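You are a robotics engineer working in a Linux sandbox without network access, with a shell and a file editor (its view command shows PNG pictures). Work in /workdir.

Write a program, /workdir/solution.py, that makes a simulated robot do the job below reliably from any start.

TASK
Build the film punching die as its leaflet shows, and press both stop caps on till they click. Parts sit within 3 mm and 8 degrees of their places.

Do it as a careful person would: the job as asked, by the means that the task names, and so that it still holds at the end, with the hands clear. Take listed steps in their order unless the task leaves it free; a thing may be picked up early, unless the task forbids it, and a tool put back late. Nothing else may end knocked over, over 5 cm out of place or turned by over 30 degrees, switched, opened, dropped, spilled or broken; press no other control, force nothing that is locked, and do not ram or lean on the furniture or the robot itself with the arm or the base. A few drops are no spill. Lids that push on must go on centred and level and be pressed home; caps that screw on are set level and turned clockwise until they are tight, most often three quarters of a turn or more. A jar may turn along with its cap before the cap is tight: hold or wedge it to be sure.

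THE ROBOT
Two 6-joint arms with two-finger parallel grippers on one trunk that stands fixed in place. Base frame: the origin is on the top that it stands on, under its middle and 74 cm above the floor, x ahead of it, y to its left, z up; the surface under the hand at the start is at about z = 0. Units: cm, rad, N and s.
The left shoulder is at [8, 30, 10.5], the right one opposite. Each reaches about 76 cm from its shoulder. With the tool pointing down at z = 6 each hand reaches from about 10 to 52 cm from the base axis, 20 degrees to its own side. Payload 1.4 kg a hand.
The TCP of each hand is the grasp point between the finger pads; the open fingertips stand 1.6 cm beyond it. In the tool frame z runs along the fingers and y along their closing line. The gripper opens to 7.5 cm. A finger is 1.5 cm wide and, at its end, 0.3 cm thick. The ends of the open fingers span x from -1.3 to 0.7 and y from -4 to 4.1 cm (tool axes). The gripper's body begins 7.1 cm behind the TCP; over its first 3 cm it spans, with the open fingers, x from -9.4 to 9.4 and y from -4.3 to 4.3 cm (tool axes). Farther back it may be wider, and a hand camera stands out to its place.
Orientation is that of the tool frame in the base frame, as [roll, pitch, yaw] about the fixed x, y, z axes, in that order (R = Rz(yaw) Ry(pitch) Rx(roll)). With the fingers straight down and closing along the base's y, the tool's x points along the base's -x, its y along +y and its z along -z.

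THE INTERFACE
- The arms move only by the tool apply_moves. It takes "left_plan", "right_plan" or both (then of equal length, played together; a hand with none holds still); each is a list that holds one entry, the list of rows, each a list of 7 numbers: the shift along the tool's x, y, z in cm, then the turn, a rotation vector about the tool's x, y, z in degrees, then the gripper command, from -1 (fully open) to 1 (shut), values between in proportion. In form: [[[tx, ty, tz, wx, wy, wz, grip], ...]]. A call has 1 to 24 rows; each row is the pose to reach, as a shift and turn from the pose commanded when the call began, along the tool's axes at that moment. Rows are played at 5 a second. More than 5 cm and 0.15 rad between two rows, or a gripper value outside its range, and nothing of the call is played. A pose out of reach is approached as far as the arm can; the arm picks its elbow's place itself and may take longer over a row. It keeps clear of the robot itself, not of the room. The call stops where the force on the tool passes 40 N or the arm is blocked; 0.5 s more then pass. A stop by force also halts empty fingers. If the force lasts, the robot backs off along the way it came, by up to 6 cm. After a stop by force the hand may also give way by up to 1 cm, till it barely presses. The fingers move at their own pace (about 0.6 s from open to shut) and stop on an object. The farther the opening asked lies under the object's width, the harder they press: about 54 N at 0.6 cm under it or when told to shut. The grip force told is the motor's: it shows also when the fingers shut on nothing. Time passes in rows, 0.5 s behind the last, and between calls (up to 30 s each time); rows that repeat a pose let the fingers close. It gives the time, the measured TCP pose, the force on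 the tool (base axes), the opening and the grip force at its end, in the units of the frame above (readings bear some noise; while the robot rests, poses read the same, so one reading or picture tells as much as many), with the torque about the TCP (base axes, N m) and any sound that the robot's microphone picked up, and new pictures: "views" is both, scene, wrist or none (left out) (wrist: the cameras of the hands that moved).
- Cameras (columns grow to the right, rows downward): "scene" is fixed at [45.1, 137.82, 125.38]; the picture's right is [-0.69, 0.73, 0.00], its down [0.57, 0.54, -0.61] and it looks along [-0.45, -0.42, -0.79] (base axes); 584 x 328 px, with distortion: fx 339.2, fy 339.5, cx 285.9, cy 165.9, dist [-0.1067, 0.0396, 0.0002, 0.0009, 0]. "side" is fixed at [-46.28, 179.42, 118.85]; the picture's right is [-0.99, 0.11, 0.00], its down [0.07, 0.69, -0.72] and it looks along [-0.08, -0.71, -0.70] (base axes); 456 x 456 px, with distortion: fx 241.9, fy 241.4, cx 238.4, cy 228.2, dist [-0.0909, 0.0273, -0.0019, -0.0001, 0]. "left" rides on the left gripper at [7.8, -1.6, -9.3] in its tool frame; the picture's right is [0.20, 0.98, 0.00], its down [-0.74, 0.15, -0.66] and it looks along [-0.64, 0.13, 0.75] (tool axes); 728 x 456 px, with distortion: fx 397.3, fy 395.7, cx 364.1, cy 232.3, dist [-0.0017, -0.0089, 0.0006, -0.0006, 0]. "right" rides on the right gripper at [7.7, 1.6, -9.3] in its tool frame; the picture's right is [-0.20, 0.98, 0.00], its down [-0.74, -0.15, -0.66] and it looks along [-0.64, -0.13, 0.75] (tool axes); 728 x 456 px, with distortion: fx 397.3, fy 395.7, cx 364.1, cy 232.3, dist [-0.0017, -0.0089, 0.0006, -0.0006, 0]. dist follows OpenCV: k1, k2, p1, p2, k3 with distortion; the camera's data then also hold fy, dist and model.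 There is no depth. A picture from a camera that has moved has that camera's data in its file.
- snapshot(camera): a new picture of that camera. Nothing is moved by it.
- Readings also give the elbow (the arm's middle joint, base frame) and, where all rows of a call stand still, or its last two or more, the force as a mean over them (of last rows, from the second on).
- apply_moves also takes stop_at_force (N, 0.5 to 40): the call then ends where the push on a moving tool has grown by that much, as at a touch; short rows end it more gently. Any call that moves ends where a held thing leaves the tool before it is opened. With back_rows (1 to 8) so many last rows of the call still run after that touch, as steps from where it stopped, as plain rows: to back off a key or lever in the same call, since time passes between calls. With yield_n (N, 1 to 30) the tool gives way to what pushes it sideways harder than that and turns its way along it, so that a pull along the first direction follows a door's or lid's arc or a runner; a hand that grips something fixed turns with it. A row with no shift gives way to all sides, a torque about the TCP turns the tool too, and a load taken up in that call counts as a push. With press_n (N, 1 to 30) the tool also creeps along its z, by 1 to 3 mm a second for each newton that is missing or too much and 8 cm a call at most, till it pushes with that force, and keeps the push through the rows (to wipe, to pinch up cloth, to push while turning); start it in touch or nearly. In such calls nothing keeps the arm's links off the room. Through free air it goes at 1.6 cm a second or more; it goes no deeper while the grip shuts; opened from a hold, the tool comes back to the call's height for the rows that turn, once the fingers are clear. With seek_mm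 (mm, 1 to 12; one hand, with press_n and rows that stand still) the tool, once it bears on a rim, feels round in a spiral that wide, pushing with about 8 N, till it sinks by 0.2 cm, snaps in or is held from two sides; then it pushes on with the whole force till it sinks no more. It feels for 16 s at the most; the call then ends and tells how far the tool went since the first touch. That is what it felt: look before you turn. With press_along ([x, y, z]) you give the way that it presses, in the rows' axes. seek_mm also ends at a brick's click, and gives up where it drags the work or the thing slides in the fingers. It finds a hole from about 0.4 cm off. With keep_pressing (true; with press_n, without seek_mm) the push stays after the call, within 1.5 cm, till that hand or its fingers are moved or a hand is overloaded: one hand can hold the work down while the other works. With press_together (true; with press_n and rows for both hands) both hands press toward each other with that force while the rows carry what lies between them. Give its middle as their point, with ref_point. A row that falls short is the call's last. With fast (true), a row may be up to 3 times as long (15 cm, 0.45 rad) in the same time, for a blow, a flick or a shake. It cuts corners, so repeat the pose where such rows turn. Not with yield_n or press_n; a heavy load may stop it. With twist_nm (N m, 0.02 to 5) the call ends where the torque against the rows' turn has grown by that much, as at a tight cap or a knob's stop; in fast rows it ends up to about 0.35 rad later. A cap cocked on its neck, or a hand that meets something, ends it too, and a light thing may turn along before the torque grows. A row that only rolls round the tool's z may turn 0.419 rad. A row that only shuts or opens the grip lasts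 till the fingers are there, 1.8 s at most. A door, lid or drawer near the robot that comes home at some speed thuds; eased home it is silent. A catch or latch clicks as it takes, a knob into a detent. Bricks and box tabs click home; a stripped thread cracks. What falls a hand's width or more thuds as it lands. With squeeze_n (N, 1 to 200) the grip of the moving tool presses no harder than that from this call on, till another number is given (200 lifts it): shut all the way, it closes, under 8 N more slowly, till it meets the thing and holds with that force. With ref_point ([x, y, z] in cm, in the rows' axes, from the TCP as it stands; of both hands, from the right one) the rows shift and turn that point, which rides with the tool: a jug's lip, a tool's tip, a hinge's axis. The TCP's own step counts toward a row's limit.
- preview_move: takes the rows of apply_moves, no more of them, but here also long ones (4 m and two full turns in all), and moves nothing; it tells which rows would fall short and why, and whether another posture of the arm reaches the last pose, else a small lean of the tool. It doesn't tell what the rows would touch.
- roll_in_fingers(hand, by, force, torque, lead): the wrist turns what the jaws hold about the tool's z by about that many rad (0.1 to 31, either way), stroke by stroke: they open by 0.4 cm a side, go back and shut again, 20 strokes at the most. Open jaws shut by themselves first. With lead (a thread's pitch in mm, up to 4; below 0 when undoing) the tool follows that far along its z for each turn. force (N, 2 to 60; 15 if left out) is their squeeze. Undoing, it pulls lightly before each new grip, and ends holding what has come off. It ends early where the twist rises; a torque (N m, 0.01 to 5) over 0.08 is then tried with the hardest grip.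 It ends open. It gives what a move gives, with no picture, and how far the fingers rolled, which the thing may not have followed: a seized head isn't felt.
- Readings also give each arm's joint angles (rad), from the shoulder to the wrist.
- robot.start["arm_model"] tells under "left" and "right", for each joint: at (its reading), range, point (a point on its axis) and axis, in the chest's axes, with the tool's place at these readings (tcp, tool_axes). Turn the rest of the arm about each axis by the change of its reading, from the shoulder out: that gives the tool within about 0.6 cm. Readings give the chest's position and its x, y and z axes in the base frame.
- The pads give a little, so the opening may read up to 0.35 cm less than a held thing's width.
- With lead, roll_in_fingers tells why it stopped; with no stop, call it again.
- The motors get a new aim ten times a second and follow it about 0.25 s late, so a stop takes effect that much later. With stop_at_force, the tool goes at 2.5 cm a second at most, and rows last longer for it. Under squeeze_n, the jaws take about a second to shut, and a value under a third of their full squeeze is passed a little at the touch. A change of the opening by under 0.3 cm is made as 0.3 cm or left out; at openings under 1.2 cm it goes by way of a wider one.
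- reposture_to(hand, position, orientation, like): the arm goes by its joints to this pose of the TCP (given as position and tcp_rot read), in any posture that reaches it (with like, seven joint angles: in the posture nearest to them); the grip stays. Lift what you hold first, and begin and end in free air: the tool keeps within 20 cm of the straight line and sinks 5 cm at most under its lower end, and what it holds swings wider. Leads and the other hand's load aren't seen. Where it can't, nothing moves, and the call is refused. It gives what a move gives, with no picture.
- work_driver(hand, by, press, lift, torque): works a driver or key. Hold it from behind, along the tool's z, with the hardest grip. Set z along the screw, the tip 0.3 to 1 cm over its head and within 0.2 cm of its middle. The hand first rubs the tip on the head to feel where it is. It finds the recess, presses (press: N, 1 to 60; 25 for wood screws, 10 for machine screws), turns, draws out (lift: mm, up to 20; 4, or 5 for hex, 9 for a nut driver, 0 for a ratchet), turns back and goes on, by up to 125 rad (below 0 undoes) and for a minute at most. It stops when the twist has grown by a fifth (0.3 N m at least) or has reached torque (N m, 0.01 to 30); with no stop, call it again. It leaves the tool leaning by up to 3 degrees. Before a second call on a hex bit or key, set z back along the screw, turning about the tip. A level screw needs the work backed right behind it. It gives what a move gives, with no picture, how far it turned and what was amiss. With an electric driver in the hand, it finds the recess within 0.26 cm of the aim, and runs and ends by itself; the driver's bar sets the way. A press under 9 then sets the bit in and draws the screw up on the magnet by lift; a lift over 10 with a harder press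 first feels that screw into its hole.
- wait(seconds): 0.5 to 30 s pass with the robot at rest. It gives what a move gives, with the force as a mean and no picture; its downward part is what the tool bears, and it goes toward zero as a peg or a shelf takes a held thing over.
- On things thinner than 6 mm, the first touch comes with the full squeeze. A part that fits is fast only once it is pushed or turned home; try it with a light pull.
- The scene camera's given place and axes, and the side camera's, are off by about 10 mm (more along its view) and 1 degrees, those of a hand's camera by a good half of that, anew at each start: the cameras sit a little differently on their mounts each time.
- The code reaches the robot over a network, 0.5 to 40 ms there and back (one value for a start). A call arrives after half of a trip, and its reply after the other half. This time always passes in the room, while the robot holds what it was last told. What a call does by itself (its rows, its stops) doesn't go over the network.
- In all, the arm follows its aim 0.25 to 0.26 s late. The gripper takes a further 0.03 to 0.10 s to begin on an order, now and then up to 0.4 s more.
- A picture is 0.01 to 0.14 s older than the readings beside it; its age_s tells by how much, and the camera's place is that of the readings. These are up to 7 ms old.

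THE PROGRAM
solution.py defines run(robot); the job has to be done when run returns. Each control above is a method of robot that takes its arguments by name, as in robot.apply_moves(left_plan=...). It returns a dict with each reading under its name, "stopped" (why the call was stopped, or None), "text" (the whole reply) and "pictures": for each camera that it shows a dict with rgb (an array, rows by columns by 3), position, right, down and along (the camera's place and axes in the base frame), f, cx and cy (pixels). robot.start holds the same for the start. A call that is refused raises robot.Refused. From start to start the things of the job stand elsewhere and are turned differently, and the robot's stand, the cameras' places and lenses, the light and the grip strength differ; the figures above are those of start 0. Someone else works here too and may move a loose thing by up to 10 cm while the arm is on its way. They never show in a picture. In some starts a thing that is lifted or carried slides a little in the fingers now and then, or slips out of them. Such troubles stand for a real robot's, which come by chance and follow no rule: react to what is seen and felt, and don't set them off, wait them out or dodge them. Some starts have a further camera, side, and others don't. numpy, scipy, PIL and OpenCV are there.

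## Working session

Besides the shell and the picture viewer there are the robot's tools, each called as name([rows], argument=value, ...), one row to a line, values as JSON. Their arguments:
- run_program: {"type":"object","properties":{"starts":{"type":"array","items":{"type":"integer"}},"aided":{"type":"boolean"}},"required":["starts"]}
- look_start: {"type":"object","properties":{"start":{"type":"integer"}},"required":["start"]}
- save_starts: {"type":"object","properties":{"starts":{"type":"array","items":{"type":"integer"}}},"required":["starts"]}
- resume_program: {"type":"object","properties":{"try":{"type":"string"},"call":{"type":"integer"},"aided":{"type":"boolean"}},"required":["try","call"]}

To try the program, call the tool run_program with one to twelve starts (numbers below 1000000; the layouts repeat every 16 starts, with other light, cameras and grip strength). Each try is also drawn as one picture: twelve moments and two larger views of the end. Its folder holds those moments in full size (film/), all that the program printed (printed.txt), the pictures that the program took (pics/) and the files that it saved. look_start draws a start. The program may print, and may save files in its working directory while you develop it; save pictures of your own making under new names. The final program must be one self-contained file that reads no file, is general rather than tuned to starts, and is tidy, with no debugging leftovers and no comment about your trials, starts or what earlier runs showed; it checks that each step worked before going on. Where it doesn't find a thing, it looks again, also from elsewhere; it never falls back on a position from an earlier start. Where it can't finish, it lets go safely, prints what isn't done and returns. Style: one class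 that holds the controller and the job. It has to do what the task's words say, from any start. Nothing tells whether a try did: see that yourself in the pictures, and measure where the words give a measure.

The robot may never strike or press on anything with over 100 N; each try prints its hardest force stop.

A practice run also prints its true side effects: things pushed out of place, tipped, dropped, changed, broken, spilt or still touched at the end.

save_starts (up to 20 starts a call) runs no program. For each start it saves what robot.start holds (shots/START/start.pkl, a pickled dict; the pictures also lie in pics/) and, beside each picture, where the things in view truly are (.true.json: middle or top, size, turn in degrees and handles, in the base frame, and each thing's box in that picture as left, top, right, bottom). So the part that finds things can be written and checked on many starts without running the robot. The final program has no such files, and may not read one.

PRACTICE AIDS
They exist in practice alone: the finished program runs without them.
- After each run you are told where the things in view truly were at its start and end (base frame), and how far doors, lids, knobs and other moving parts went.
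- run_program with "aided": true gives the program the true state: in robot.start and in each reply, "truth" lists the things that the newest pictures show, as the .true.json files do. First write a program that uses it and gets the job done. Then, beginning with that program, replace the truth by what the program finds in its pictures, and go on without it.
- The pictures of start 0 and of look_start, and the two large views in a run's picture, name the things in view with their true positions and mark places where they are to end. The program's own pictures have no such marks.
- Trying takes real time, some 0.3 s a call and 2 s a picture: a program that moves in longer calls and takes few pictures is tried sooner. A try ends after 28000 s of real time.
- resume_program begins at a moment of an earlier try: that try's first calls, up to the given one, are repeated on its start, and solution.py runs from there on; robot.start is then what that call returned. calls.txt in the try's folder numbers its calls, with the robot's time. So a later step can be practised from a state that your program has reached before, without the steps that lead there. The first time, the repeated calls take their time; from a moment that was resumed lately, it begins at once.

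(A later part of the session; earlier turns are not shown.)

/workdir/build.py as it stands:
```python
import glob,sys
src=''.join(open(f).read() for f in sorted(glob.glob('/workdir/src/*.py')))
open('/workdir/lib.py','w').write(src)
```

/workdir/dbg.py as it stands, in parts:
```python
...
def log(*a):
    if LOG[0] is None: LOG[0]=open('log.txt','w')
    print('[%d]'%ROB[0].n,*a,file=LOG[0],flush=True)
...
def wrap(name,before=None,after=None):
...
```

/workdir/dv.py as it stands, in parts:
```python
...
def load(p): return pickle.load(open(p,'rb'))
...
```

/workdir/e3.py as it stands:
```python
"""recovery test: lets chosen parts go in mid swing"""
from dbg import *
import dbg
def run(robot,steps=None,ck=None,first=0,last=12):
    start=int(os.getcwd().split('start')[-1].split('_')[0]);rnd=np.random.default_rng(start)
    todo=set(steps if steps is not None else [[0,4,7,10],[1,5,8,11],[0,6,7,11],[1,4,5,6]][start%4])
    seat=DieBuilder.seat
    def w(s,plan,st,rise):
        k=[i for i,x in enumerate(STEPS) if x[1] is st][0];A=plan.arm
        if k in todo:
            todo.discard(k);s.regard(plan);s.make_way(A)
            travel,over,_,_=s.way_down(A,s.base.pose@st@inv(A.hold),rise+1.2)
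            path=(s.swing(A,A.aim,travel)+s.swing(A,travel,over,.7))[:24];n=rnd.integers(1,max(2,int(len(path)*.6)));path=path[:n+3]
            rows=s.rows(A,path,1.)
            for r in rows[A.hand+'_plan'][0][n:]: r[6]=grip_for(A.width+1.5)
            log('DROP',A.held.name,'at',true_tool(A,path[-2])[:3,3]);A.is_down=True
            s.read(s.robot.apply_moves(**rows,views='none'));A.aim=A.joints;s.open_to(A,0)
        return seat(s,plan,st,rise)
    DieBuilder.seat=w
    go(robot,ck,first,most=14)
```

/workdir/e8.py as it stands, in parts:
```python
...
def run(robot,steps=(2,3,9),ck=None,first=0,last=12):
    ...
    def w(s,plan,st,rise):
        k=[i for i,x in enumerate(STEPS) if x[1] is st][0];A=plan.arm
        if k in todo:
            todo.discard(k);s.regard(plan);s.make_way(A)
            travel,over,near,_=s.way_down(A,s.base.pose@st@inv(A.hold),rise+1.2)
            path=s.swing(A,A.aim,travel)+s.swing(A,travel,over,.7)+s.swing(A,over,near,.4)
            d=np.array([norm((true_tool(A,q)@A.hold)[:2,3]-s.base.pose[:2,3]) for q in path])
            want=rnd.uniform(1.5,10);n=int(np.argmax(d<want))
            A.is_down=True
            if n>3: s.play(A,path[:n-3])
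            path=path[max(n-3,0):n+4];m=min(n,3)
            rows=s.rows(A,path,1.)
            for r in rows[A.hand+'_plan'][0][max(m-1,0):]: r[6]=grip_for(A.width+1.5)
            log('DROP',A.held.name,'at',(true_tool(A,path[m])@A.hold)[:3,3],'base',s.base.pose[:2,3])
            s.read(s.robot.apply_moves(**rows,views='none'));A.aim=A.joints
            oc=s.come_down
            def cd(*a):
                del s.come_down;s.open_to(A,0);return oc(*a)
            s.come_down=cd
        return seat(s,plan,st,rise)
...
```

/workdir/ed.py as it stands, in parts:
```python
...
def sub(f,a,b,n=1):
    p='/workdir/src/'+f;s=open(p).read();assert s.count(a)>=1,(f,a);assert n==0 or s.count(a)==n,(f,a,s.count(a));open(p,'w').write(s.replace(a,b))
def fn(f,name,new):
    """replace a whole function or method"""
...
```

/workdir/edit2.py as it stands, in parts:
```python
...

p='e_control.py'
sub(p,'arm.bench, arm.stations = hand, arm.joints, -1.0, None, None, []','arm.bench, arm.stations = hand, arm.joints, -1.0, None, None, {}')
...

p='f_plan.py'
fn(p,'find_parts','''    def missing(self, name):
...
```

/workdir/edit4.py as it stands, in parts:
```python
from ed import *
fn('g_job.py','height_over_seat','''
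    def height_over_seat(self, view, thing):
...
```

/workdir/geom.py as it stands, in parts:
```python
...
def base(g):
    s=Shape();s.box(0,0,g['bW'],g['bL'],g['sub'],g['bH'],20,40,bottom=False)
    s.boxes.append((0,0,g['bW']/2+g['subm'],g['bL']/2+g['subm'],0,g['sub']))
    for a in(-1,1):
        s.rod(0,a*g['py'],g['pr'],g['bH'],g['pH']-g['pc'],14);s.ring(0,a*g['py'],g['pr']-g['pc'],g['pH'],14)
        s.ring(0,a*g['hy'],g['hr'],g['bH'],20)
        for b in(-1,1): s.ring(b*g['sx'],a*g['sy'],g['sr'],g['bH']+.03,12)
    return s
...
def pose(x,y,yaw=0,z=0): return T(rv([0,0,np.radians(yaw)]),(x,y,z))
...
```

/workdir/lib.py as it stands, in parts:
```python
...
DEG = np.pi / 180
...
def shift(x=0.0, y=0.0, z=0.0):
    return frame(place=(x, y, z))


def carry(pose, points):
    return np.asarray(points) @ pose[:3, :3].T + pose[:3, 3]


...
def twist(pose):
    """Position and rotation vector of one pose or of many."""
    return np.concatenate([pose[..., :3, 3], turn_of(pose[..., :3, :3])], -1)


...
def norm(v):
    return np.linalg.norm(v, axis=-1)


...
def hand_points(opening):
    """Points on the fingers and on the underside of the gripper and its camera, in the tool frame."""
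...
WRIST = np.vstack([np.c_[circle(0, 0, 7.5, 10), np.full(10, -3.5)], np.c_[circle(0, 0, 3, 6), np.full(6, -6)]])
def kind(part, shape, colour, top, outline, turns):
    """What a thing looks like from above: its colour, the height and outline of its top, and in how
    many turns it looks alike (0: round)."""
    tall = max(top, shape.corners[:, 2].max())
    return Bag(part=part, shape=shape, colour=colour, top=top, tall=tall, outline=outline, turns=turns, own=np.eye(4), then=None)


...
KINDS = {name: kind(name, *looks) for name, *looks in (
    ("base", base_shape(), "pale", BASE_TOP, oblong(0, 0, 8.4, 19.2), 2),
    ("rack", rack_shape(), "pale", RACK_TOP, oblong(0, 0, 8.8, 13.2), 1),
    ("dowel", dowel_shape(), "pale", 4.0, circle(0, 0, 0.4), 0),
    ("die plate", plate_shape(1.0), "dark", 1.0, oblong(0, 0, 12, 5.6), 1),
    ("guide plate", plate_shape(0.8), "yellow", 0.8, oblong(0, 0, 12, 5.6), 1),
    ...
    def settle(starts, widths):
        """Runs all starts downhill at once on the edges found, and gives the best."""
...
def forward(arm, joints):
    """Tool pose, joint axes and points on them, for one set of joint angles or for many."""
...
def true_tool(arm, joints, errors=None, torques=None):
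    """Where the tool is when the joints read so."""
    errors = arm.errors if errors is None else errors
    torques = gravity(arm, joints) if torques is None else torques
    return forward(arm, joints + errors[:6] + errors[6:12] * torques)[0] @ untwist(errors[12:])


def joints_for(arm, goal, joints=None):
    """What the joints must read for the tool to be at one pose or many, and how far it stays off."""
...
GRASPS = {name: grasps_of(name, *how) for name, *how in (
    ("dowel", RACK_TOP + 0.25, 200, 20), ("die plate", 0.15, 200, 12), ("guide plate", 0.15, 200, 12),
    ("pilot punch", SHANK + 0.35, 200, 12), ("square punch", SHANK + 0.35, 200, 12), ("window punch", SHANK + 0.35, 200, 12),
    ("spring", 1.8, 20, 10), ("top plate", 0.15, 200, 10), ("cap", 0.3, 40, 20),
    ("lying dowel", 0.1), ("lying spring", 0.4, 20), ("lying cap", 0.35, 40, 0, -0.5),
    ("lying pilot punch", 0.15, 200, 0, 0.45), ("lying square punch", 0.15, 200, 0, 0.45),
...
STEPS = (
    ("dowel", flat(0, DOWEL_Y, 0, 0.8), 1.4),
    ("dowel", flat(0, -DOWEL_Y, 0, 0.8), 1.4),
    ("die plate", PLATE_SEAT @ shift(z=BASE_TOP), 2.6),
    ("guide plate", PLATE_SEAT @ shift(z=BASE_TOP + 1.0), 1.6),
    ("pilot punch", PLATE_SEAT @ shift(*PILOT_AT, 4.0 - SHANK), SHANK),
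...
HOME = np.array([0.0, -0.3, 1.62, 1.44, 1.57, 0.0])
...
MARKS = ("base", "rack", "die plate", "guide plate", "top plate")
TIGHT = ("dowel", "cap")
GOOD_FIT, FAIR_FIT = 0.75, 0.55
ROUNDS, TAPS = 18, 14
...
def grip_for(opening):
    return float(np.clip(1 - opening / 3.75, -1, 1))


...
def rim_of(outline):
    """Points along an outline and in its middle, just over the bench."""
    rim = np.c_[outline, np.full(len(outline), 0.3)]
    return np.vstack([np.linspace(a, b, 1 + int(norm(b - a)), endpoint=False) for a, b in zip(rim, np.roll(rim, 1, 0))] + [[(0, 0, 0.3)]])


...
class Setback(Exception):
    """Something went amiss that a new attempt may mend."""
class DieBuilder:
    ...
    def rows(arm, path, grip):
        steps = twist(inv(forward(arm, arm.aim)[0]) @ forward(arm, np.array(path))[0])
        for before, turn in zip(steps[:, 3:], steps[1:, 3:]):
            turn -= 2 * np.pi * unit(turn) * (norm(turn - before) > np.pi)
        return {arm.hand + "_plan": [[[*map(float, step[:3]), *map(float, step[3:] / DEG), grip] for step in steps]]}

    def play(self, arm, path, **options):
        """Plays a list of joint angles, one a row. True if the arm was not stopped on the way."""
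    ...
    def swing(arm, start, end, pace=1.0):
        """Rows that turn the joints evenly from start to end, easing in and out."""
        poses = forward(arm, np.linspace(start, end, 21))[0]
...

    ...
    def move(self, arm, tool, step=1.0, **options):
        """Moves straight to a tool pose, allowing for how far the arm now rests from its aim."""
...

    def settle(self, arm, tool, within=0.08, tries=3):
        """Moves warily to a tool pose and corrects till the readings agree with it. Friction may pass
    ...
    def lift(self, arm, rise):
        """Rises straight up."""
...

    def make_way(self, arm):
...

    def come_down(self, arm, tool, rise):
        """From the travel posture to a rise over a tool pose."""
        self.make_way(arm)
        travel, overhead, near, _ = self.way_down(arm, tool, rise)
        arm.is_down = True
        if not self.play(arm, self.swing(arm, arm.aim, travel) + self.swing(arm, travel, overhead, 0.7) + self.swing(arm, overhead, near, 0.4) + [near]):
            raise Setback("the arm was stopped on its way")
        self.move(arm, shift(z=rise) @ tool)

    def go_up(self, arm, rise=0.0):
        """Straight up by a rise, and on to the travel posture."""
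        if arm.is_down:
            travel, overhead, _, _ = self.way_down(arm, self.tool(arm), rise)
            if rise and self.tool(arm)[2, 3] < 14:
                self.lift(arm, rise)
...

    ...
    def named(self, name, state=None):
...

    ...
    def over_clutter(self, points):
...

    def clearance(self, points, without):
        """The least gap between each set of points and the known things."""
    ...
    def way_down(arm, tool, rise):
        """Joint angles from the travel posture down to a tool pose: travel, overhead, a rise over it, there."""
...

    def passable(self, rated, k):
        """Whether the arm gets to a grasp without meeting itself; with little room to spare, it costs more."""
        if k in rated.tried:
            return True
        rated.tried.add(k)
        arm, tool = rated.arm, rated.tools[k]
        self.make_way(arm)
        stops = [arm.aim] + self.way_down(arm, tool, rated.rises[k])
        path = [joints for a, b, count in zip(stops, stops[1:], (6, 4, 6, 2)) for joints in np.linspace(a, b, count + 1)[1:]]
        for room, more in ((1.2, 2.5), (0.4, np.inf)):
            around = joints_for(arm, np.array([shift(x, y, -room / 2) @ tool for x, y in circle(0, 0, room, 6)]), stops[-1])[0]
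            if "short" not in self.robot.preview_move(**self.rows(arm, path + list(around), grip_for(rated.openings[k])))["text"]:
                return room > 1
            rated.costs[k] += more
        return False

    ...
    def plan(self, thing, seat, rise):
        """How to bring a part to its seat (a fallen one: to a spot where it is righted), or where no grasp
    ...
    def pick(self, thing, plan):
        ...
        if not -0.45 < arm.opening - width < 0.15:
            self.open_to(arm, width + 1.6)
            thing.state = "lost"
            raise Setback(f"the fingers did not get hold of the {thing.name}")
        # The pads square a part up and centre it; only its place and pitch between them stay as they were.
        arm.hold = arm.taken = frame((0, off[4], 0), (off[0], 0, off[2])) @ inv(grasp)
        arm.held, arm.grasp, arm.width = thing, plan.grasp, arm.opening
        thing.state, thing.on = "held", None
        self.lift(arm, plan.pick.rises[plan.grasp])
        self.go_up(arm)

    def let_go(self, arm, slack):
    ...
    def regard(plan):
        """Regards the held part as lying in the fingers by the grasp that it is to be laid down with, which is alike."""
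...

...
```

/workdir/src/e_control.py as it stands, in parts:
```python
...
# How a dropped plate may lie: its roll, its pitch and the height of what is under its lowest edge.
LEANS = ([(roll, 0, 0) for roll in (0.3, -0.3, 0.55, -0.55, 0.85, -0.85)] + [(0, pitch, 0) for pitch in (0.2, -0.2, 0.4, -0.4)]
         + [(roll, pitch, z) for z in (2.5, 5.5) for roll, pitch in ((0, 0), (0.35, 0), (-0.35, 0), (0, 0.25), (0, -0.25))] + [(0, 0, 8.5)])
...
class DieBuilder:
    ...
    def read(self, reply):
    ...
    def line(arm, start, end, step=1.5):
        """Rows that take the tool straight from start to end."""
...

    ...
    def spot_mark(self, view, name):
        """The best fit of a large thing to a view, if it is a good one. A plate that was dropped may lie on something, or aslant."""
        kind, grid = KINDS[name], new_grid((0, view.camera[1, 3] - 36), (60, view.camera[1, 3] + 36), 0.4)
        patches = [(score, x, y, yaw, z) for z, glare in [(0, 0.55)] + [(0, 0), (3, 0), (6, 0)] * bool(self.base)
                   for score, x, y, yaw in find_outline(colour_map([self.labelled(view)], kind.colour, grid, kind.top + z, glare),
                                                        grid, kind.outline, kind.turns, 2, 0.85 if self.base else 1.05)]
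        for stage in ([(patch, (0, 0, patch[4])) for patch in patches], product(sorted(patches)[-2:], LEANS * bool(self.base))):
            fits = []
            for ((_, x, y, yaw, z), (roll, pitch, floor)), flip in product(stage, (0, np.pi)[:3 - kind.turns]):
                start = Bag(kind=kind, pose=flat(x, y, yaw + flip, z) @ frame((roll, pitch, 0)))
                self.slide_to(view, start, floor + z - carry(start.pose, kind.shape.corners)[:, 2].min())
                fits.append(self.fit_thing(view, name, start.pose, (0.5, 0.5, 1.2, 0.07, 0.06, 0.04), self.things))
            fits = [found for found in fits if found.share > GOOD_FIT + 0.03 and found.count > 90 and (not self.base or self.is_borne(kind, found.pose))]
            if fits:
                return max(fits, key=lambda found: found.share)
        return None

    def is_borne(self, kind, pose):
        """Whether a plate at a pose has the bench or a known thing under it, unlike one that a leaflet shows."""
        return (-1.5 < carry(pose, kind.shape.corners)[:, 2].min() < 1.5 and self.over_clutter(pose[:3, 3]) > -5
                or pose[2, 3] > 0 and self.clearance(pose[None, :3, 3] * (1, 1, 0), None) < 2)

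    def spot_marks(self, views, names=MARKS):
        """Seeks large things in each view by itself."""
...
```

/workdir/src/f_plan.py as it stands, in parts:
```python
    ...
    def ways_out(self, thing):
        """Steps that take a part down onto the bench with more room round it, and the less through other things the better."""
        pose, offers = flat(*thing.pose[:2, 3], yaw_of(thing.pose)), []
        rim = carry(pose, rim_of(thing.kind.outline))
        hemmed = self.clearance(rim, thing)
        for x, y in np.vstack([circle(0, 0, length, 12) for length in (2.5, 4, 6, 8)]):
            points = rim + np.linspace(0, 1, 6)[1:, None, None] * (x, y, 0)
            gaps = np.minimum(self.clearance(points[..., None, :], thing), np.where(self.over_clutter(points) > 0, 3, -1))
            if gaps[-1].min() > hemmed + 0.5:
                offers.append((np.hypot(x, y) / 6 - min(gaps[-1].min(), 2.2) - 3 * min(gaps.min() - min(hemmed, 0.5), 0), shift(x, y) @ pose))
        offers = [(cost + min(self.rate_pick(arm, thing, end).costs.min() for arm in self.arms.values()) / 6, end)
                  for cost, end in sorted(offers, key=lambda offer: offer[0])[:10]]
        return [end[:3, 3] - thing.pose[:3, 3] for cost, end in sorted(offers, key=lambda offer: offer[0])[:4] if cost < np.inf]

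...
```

View /workdir/v/a.png

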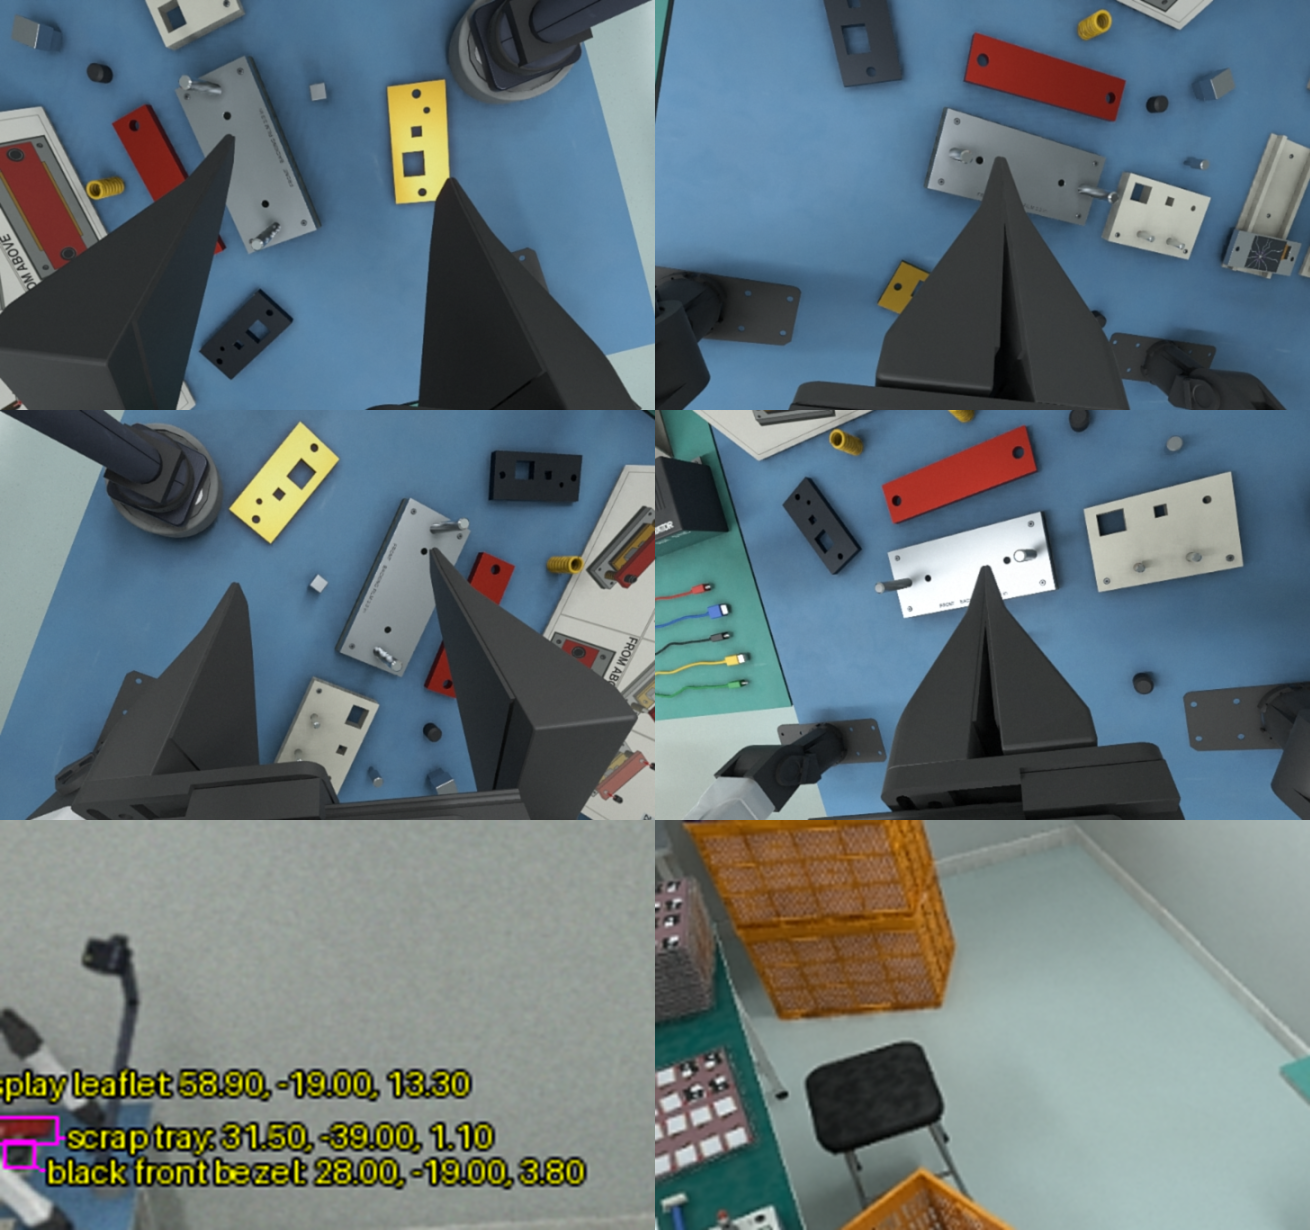

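```bash
cd /workdir; cp -r src src_old9; cat ed.py; cat rp.py; cat rec.py; python3 - <<'EOF'
from ed import *
sub('e_control.py','''    def come_down(self, arm, tool, rise):
        """From the travel posture to a rise over a tool pose."""
        self.make_way(arm)
        travel, overhead, near, _ = self.way_down(arm, tool, rise)
        arm.is_down = True
        if not self.play(arm, self.swing(arm, arm.aim, travel) + self.swing(arm, travel, overhead, 0.7) + self.swing(arm, overhead, near, 0.4) + [near]):
            raise Setback("the arm was stopped on its way")
        self.move(arm, shift(z=rise) @ tool)
''','''    def come_down(self, arm, tool, rise):
        """To a rise over a tool pose, by way of the travel posture. A heavy plate is carried low instead, where there is room."""
        self.make_way(arm)
        low = arm.is_down and arm.held and arm.held.name in HEAVY and self.low_way(arm, tool)
        if not low:
            self.go_up(arm)
        travel, overhead, near, _ = self.way_down(arm, tool, rise)
        arm.is_down = True
        if not self.play(arm, low or self.swing(arm, arm.aim, travel) + self.swing(arm, travel, overhead, 0.7) + self.swing(arm, overhead, near, 0.4) + [near]):
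            raise Setback("the arm was stopped on its way")
        if low:
            self.settle(arm, shift(z=CARRY_HEIGHT - (tool @ arm.hold)[2, 3]) @ tool, 0.9, 1)
        self.move(arm, shift(z=rise) @ tool)
''')
sub('e_control.py','''TIGHT = ("dowel", "cap")
''','''TIGHT, HEAVY = ("dowel", "cap"), ("die plate", "guide plate")
CARRY_HEIGHT = 6.5
''')
sub('g_job.py','''        self.lift(arm, plan.pick.rises[plan.grasp])
        self.go_up(arm)
''','''        self.lift(arm, plan.pick.rises[plan.grasp])
''')
sub('f_plan.py','''    def passable(self, rated, k):''','''    def low_way(self, arm, tool):
        """Rows that carry the held plate just over the loose parts and round the pillars, to a tool pose over the
        bench or beside one over the base. None if no such way is clear."""
        def level(poses):
            poses[:, 2, 3] += CARRY_HEIGHT - (poses[:, 2, :3] @ rim.T).min(1) - poses[:, 2, 3] + 0.3
            return poses

        rim, across, there = carry(arm.hold, rim_of(arm.held.kind.outline)), self.base.pose[:3, 0], joints_for(arm, tool)[0]
        body, nearer = np.vstack([rim, hand_points(arm.opening)]), np.sign(across @ (self.tool(arm) - tool)[:3, 3])
        aside = 8.0 * (norm((tool @ arm.hold - self.base.pose)[:2, 3]) < 2)
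        for side, bow in product((nearer, -nearer), (0, 4, 8)):
            ends = joints_for(arm, level(np.array([shift(*side * aside * across) @ tool, tool])), there)[0]
            path = np.array([arm.aim] * 2 + self.swing(arm, arm.aim, ends[0], 0.4 - bow / 60) + [ends[0], ends.mean(0), ends[1]])
            poses = true_tool(arm, path)
            poses[1:-3, :3, 3] += side * bow * np.sin(np.linspace(0, np.pi, len(path) - 4))[:, None] * across
            path, miss = joints_for(arm, level(poses), path)
            wrists = forward(arm, path + arm.errors[:6])[2]
            points = [np.vstack([carry(pose, body), wrist[3] + WRIST, wrist[4] + WRIST]) for pose, wrist in zip(poses[:-2], wrists)]
            over = self.over_clutter(np.array(points)).min(1)
            if (miss.max() < 0.05 and over.min() >= min(over[0], 1.5) and min(self.clearance(at, None) for at in points[2:]) > 1.5
                    and self.is_free(arm, path[::-len(path) // 24][::-1], arm.grip)):
                return list(path[:-2])
        return None

    def is_free(self, arm, path, grip):
        return "short" not in self.robot.preview_move(**self.rows(arm, path, grip))["text"]

    def passable(self, rated, k):''')
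sub('f_plan.py','''            if "short" not in self.robot.preview_move(**self.rows(arm, path + list(around), grip_for(rated.openings[k])))["text"]:''','''            if self.is_free(arm, path + list(around), grip_for(rated.openings[k])):''')
EOF
python3 build.py
cat > t40.py <<'EOF'
import sys,glob,pickle
from lib import *
import lib
class Rob:
    def preview_move(s,**k):
        assert len(list(k.values())[0][0])<=24
        return {'text':'ok'}
for d in sorted(glob.glob('runs/036_start*')+glob.glob('runs/033_start*')):
  for k in (2,3):
    try: n,B=pickle.load(open(f'{d}/ck_{k}.pkl','rb'))
    except Exception as e: continue
    B.robot=Rob();B.make_way=lambda a:None
    for t in B.things: t.kind=KINDS[t.name]
    name,seat,rise=STEPS[k];th=B.named(name,'loose')[0];place=B.base.pose@seat
    for leg in range(2):
        p=B.plan(th,place,rise);A=p.arm
        tool=shift(z=4.7)@th.pose@GRASPS[name].poses[p.grasp]
        A.joints=joints_for(A,tool)[0];A.aim=joints_for(A,shift(z=.4)@tool)[0];A.hold=inv(GRASPS[name].poses[p.grasp]);A.held=th;th.state='held';A.opening=5.58
        goal=place if p.place.spot is None else p.place.spot
        w=B.low_way(A,goal@inv(A.hold))
        if w:
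            P=true_tool(A,np.array(w))@A.hold;st=twist(inv(forward(A,np.array([A.aim]+w[:-1]))[0])@forward(A,np.array(w))[0])
        print(d[5:],name,th.pose[:2,3].round(0),'->',goal[:2,3].round(0),A.hand,None if not w else (len(w),P[len(w)//2,:3,3].round(1),P[-1,:3,3].round(1),'step %.1f %.2f'%(norm(st[:,:3]).max(),norm(st[:,3:]).max()),'tilt %.0f'%(np.arccos(P[:,2,2].min())/DEG)),flush=True)
        A.held=None;th.state='loose';th.pose=goal;th.set_down=True;A.aim=A.joints=HOME
        if p.place.spot is None: break
EOF
timeout 550 python3 t40.py
```

```text
import re
def sub(f,a,b,n=1):
    p='/workdir/src/'+f;s=open(p).read();assert s.count(a)>=1,(f,a);assert n==0 or s.count(a)==n,(f,a,s.count(a));open(p,'w').write(s.replace(a,b))
def fn(f,name,new):
    """replace a whole function or method"""
    p='/workdir/src/'+f;s=open(p).read()
    m=re.search(r'^( *)def '+name+r'\(.*?(?=\n+\1(def |@|# ---)|\n\n+[^ \n]|\n*\Z)',s,re.S|re.M);assert m,(f,name)
    a=m.start()
    if not new.strip():
        open(p,'w').write(s[:a].rstrip('\n')+s[m.end():]);return
    open(p,'w').write(s[:a]+new.strip('\n')+s[m.end():])
"""replay a run from a checkpoint up to a call; gives the builder and the last view"""
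import sys,pickle,glob; from lib import *; import lib
from rec import *
np.set_printoptions(precision=2,suppress=True,linewidth=200)
OFF=[0,-30,-10,-30,-40,0,-20,-40,-40,-40,-10,-30,-10,-30,-40,-30]
class Stop(BaseException): pass
def until(d,step,method,count=1,mod=lib):
    n,B=pickle.load(open(f'{d}/ck_{step}.pkl','rb'))
    for t in B.things: t.kind=KINDS[t.name]
    R=Replay(d)
    import re,os
    n0=0 if os.path.exists(d+'/ck_0.pkl') else int(re.search(r'\[(\d+)',open(d+'/log.txt').read())[1])
    for _ in range(n-n0): next(R.it)
    R.n=n;B.robot=R;got=[]
    g=getattr(B,method)
    def w(*a,**k):
        got.append(a)
        if len(got)>=count: raise Stop()
        return g(*a,**k)
    setattr(B,method,w)
    try: B.install(*STEPS[step])
    except Stop: pass
    delattr(B,method)
    return B,got[-1]
def truth_at(d,n):
    for i,c in enumerate(calls(d)):
        if i==n: return c[2].get('truth')
"""recorder and replayer of robot calls"""
import pickle,time,numpy as np
class Recorder:
    def __init__(s,robot,path='calls.pkl'):
        s._r=robot;s.start=robot.start;s.Refused=robot.Refused;s.f=open(path,'wb');pickle.dump(robot.start,s.f);s.n=0;s.last={};s.time=0
    def __getattr__(s,name):
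        def call(**k):
            try: r=getattr(s._r,name)(**k)
            except s.Refused as e: r=e
            s.n+=1;pickle.dump((name,k,r if isinstance(r,dict) else str(r)),s.f);s.f.flush()
            if not isinstance(r,dict): raise r
            s.last=r;s.time=r.get('time_s',s.time)
            return r
        return call
class End(BaseException): pass
def calls(d):
    f=open(d+'/calls.pkl','rb');yield pickle.load(f)
    while True:
        try: yield pickle.load(f)
        except EOFError: return
class Replay:
    class Refused(Exception): pass
    def __init__(s,d,strict=False): s.it=calls(d);s.start=next(s.it);s.n=0;s.strict=strict
    def __getattr__(s,name):
        def call(**k):
            while True:
                c=next(s.it,None);s.n+=1
                if c is None: raise End('end of record')
                if c[0]==name: break
                if c[0]=='preview_move': continue
                raise End(f'call {s.n}: {name} asked, {c[0]} recorded')
            if isinstance(c[2],str): raise s.Refused(c[2])
            return c[2]
        return call
033_start225 die plate [35. 38.] -> [28. 12.] left (40, array([37.9, 25.4,  6.5]), array([36. , 12.1,  6.5]), 'step 1.4 0.05', 'tilt 0')
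033_start225 guide plate [13.  7.] -> [28. 12.] left (36, array([17.4,  9.8,  6.5]), array([20.1, 11.7,  6.5]), 'step 1.4 0.05', 'tilt 0')
033_start227 die plate [14.  2.] -> [28. 11.] left None
033_start227 guide plate [34. 30.] -> [28. 35.] left (34, array([30.3, 33.2,  6.5]), array([28. , 34.5,  6.5]), 'step 1.4 0.05', 'tilt 0')
033_start227 guide plate [28. 35.] -> [28. 11.] left (74, array([32.5, 25.4,  6.5]), array([35.8, 10.6,  6.5]), 'step 1.4 0.05', 'tilt 0')
033_start228 die plate [37. 21.] -> [28. 29.] left (49, array([30.7, 25.7,  6.5]), array([28. , 28.8,  6.5]), 'step 1.4 0.05', 'tilt 0')
033_start228 die plate [28. 29.] -> [27.  1.] left (73, array([33.7, 18.1,  6.5]), array([35.1,  1. ,  6.5]), 'step 1.4 0.05', 'tilt 0')
033_start228 guide plate [10.  6.] -> [28. 29.] left (33, array([19.4, 14.8,  6.7]), array([28. , 28.8,  6.5]), 'step 1.4 0.01', 'tilt 1')
033_start228 guide plate [28. 29.] -> [27.  1.] left (73, array([33.5, 18.1,  6.6]), array([34.8,  1. ,  6.6]), 'step 1.4 0.05', 'tilt 1')
033_start229 die plate [26. 60.] -> [28. 41.] left (132, array([13.2, 46.7,  6.5]), array([19.8, 40.6,  6.5]), 'step 1.4 0.03', 'tilt 0')
033_start229 guide plate [13. 46.] -> [28. 40.] left (10, array([17.4, 43. ,  6.5]), array([19.8, 40.4,  6.5]), 'step 1.4 0.05', 'tilt 0')
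033_start231 die plate [31. 23.] -> [26.  0.] left (96, array([36.6, 12.3,  6.5]), array([34.3,  0.2,  6.5]), 'step 1.4 0.04', 'tilt 0')
033_start231 guide plate [17. 21.] -> [18. 20.] left (44, array([16.8, 21.7,  6.5]), array([18. , 19.9,  6.5]), 'step 1.4 0.05', 'tilt 0')
033_start231 guide plate [18. 20.] -> [26. -0.] left (74, array([15.3, 12. ,  6.5]), array([18.1, -0. ,  6.6]), 'step 1.4 0.04', 'tilt 1')
033_start232 die plate [32. 20.] -> [28.  1.] left (79, array([37.8, 12.4,  6.5]), array([35.6,  1.3,  6.5]), 'step 1.4 0.04', 'tilt 0')
033_start232 guide plate [14.  4.] -> [28. 27.] left (30, array([20.5, 15.1,  6.5]), array([28. , 26.9,  6.5]), 'step 1.4 0.02', 'tilt 0')
033_start232 guide plate [28. 27.] -> [27.  1.] left (73, array([33.2, 16.8,  6.5]), array([35.4,  1.1,  6.6]), 'step 1.4 0.05', 'tilt 1')
033_start233 die plate [34. 23.] -> [27.  1.] left (20, array([37.3, 11.4,  6.5]), array([35.2,  0.5,  6.5]), 'step 1.7 0.02', 'tilt 0')
033_start233 guide plate [18. 20.] -> [28. 26.] left (18, array([23.7, 23.1,  6.5]), array([28. , 26.4,  6.5]), 'step 1.4 0.05', 'tilt 0')
033_start233 guide plate [28. 26.] -> [27.  0.] left (75, array([33.1, 16.2,  6.5]), array([35.2,  0.2,  6.6]), 'step 1.4 0.05', 'tilt 1')
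033_start234 die plate [37. 56.] -> [28. 30.] left (23, array([39.3, 41.7,  6.5]), array([36.4, 30.2,  6.5]), 'step 1.7 0.04', 'tilt 0')
033_start234 guide plate [10. 50.] -> [28. 30.] left (55, array([19. , 41. ,  6.5]), array([20.4, 30.6,  6.5]), 'step 1.4 0.05', 'tilt 0')
033_start235 die plate [41. 30.] -> [26. 11.] left (19, array([39. , 20.2,  6.5]), array([33.9, 10.4,  6.6]), 'step 1.8 0.04', 'tilt 1')
033_start235 guide plate [12.  8.] -> [26. 10.] left (37, array([14.5,  9.9,  6.5]), array([18.2, 10.4,  6.5]), 'step 1.4 0.05', 'tilt 0')Traceback (most recent call last):
  File "/workdir/t40.py", line 14, in <module>
    name,seat,rise=STEPS[k];th=B.named(name,'loose')[0];place=B.base.pose@seat
                               ~~~~~~~~~~~~~~~~~~~~~^^^
IndexError: list index out of range
```

```bash
cd /workdir; python3 - <<'EOF'
from ed import *
fn('f_plan.py','low_way','''    def low_way(self, arm, tool):
        """Rows that carry the held plate just over the loose parts and round the pillars, to a tool pose over the
        bench or beside one over the base. None if no such way is clear."""
        def level(poses):
            poses[:, 2, 3] = CARRY_HEIGHT + 0.3 - (poses[:, 2, :3] @ rim.T).min(1)
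            return poses

        rim, across = carry(arm.hold, rim_of(arm.held.kind.outline)), self.base.pose[:3, 0]
        body, nearer = np.vstack([rim, hand_points(arm.opening)]), np.sign(across @ (self.tool(arm) - tool)[:3, 3])
        aside = 8.0 * (norm((tool @ arm.hold - self.base.pose)[:2, 3]) < 2)
        for bow, side in product((0, 4, -3, 8), (nearer, -nearer)):
            beside, over = joints_for(arm, level(np.array([shift(*side * aside * across) @ tool, tool])), joints_for(arm, tool)[0])[0]
            parts = np.r_[0, np.sin(np.linspace(0, np.pi / 2, len(self.swing(arm, arm.aim, beside, 0.4)) + abs(bow) + 2)) ** 2, 1]
            path = arm.aim + np.outer(parts, beside - arm.aim)
            poses = true_tool(arm, path)
            poses[:, :3, 3] += np.outer(np.sin(np.pi * parts), side * bow * across)
            path, miss = joints_for(arm, level(poses), path)
            wrists = forward(arm, path + arm.errors[:6])[2]
            points = np.array([np.vstack([carry(pose, body), wrist[3] + WRIST, wrist[4] + WRIST]) for pose, wrist in zip(poses, wrists)])
            gaps = np.minimum(self.over_clutter(points).min(1), [self.clearance(some, None) for some in points])
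            if miss.max() < 0.05 and gaps.min() > min(gaps[0] - 0.2, 1.5) and self.is_free(arm, [*path[::1 + len(path) // 22], beside, over], arm.grip):
                return list(path)
        return None
''')
EOF
python3 build.py; sed -i "s/name,seat,rise=STEPS\[k\];th=/name,seat,rise=STEPS[k]\n    if not B.named(name,'loose'): continue\n    th=/; s/+glob.glob('runs\/033_start\*')//" t40.py; timeout 570 python3 t40.py
```

```text
036_start240 die plate [33. 65.] -> [27. 41.] left (49, array([38. , 51.9,  6.5]), array([34.5, 41.3,  6.6]), 'step 1.4 0.06', 'tilt 1')
036_start240 guide plate [ 9. 52.] -> [27. 41.] left (62, array([14.3, 47.1,  6.6]), array([18.6, 40.9,  6.6]), 'step 1.4 0.07', 'tilt 1')
036_start241 die plate [35. 38.] -> [28. 12.] left (41, array([37.9, 25.8,  6.5]), array([35.9, 12.2,  6.5]), 'step 1.4 0.07', 'tilt 0')
036_start241 guide plate [13.  7.] -> [28. 12.] left (37, array([17.3,  9.7,  6.5]), array([20. , 11.7,  6.5]), 'step 1.4 0.07', 'tilt 0')
036_start242 die plate [35. 56.] -> [26. 31.] left (71, array([35.4, 42.5,  6.5]), array([34.4, 31.1,  6.5]), 'step 1.4 0.07', 'tilt 0')
036_start242 guide plate [14. 47.] -> [26. 31.] left (50, array([15. , 38.1,  6.5]), array([18.4, 30.7,  6.5]), 'step 1.4 0.06', 'tilt 0')
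036_start244 die plate [37. 21.] -> [28. 29.] left (50, array([30.6, 25.8,  6.5]), array([28. , 28.8,  6.5]), 'step 1.4 0.07', 'tilt 0')
036_start244 die plate [28. 29.] -> [27.  1.] left (74, array([33.8, 17.8,  6.5]), array([35.1,  1. ,  6.5]), 'step 1.4 0.07', 'tilt 0')
036_start244 guide plate [10.  6.] -> [28. 23.] left (26, array([22.5, 13.3,  6.7]), array([28. , 22.8,  6.5]), 'step 1.9 0.02', 'tilt 2')
036_start244 guide plate [28. 23.] -> [27.  1.] left (63, array([32.6, 14.3,  6.6]), array([34.9,  1. ,  6.6]), 'step 1.4 0.07', 'tilt 1')
036_start246 die plate [40. 36.] -> [28. 20.] left (79, array([40.1, 27.7,  6.5]), array([36.4, 20.2,  6.5]), 'step 1.4 0.06', 'tilt 0')
036_start246 guide plate [23. 41.] -> [28. 20.] left (69, array([19.9, 30. ,  6.5]), array([20.4, 20.3,  6.5]), 'step 1.4 0.06', 'tilt 0')
036_start247 die plate [31. 23.] -> [26.  0.] left (86, array([36.7, 12.3,  6.5]), array([34.4,  0.2,  6.5]), 'step 1.4 0.07', 'tilt 0')
036_start247 guide plate [17. 21.] -> [18. 20.] left (45, array([16.8, 21.6,  6.5]), array([18. , 19.7,  6.5]), 'step 1.4 0.07', 'tilt 0')
036_start247 guide plate [18. 20.] -> [26. -0.] left (67, array([15.3, 11.8,  6.5]), array([18.1, -0.2,  6.5]), 'step 1.4 0.06', 'tilt 1')
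036_start248 die plate [32. 20.] -> [28.  1.] left (72, array([37.7, 12.3,  6.5]), array([35.5,  1.4,  6.5]), 'step 1.4 0.06', 'tilt 0')
036_start248 guide plate [14.  4.] -> [28. 27.] left (31, array([20.2, 14.6,  6.5]), array([28. , 27. ,  6.5]), 'step 1.6 0.02', 'tilt 0')
036_start248 guide plate [28. 27.] -> [27.  1.] left (74, array([33.3, 16.7,  6.5]), array([35.4,  1.2,  6.6]), 'step 1.4 0.07', 'tilt 1')
036_start250 die plate [37. 56.] -> [28. 30.] left (24, array([39.3, 40.8,  6.5]), array([36.4, 30.3,  6.5]), 'step 1.9 0.06', 'tilt 0')
036_start250 guide plate [10. 50.] -> [28. 31.] left (56, array([19.1, 40.7,  6.5]), array([20.4, 30.7,  6.5]), 'step 1.4 0.07', 'tilt 0')
036_start251 die plate [41. 30.] -> [26. 11.] left (20, array([38.5, 19.3,  6.5]), array([33.6, 10.5,  6.6]), 'step 2.0 0.04', 'tilt 1')
036_start251 guide plate [12.  8.] -> [26. 10.] left (38, array([14.6, 10. ,  6.5]), array([18.1, 10.4,  6.5]), 'step 1.4 0.07', 'tilt 0')
036_start253 die plate [41. 21.] -> [38. 31.] left (59, array([37.8, 26. ,  6.5]), array([38. , 31. ,  6.5]), 'step 1.4 0.07', 'tilt 0')
036_start253 die plate [38. 31.] -> [28. 11.] left (19, array([38.4, 21.3,  6.5]), array([35.6, 11.3,  6.5]), 'step 2.0 0.00', 'tilt 0')
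036_start253 guide plate [20. 32.] -> [28. 11.] left None
036_start254 die plate [40. 15.] -> [28.  0.] left (77, array([40.4,  7.7,  6.5]), array([35.7,  0.1,  6.5]), 'step 1.4 0.06', 'tilt 0')
036_start254 guide plate [13. 11.] -> [14. 10.] left (25, array([13.5, 10.8,  6.5]), array([14. ,  9.9,  6.5]), 'step 1.4 0.06', 'tilt 0')
036_start254 guide plate [14. 10.] -> [27. -0.] left (52, array([15.8,  5.9,  6.5]), array([19.5, -0. ,  6.5]), 'step 1.4 0.07', 'tilt 1')
036_start255 die plate [ 8. 15.] -> [27. 11.] left (39, array([12.4, 13.7,  6.5]), array([18.8, 10.9,  6.5]), 'step 1.4 0.07', 'tilt 0')
036_start255 guide plate [27. 32.] -> [27. 11.] left (22, array([33.5, 21.9,  6.5]), array([34.9, 11. ,  6.5]), 'step 1.9 0.07', 'tilt 0')
```

```bash
cd /workdir; python3 - <<'EOF'
from ed import *
sub('f_plan.py','self.swing(arm, arm.aim, beside, 0.4)','self.swing(arm, arm.aim, beside, 0.5)')
sub('f_plan.py','for length in (2.5, 4, 6, 8)]','for length in (2.5, 4, 6, 8, 11, 14)]')
sub('f_plan.py','np.linspace(0, 1, 6)[1:, None, None]','np.linspace(0, 1, 8)[1:, None, None]')
sub('e_control.py','(0.3, -0.3, 0.55, -0.55, 0.85, -0.85)','(0.3, -0.3, 0.55, -0.55)')
fn('e_control.py','is_borne','''    def is_borne(self, kind, pose):
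        """Whether a plate at a pose has the bench or a known thing under it, unlike one that a leaflet or an arm's foot seems to show."""
        foot = pose[:3, 3] * (1, 1, 0)
        return pose[2, 2] > 0.7 and (abs(carry(pose, kind.shape.corners)[:, 2].min()) < 1.5 and self.over_clutter(foot) > (-5 if pose[2, 2] > 0.99 else 0)
                                     or pose[2, 3] > 0 and self.clearance(foot[None], None) < 2)
''')
s=open('e8.py').read()
s=s.replace('''            travel,over,near,_=s.way_down(A,s.base.pose@st@inv(A.hold),rise+1.2)
            path=s.swing(A,A.aim,travel)+s.swing(A,travel,over,.7)+s.swing(A,over,near,.4)
''','''            tool=s.base.pose@st@inv(A.hold);travel,over,near,_=s.way_down(A,tool,rise+1.2)
            path=A.held.name in HEAVY and s.low_way(A,tool)
            if path: path=path+s.line(A,path[-1],joints_for(A,shift(z=1.)@true_tool(A,near),near)[0],.6)+[near]*4
            else:
                s.go_up(A);path=s.swing(A,A.aim,travel)+s.swing(A,travel,over,.7)+s.swing(A,over,near,.4)
''').replace('rnd.uniform(1.5,10)','rnd.uniform(1.5,16)')
open('e8.py','w').write(s)
s=open('e3.py').read()
s=s.replace("todo.discard(k);s.regard(plan);s.make_way(A)","todo.discard(k);s.regard(plan);s.make_way(A);s.go_up(A)")
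open('e3.py','w').write(s)
s=open('dbg.py').read()
s+="wrap('low_way',None,lambda s,r,*a:log('LOW',r and len(r)))\n"
open('dbg.py','w').write(s)
EOF
python3 build.py; cat solution.py; rm -rf runs/041*/calls.pkl.bak; df -h . | tail -1
```

```text
import sys; sys.path.insert(0,'/workdir')
from e8 import run
/dev/vda        252G   53G   29G  65% /
```

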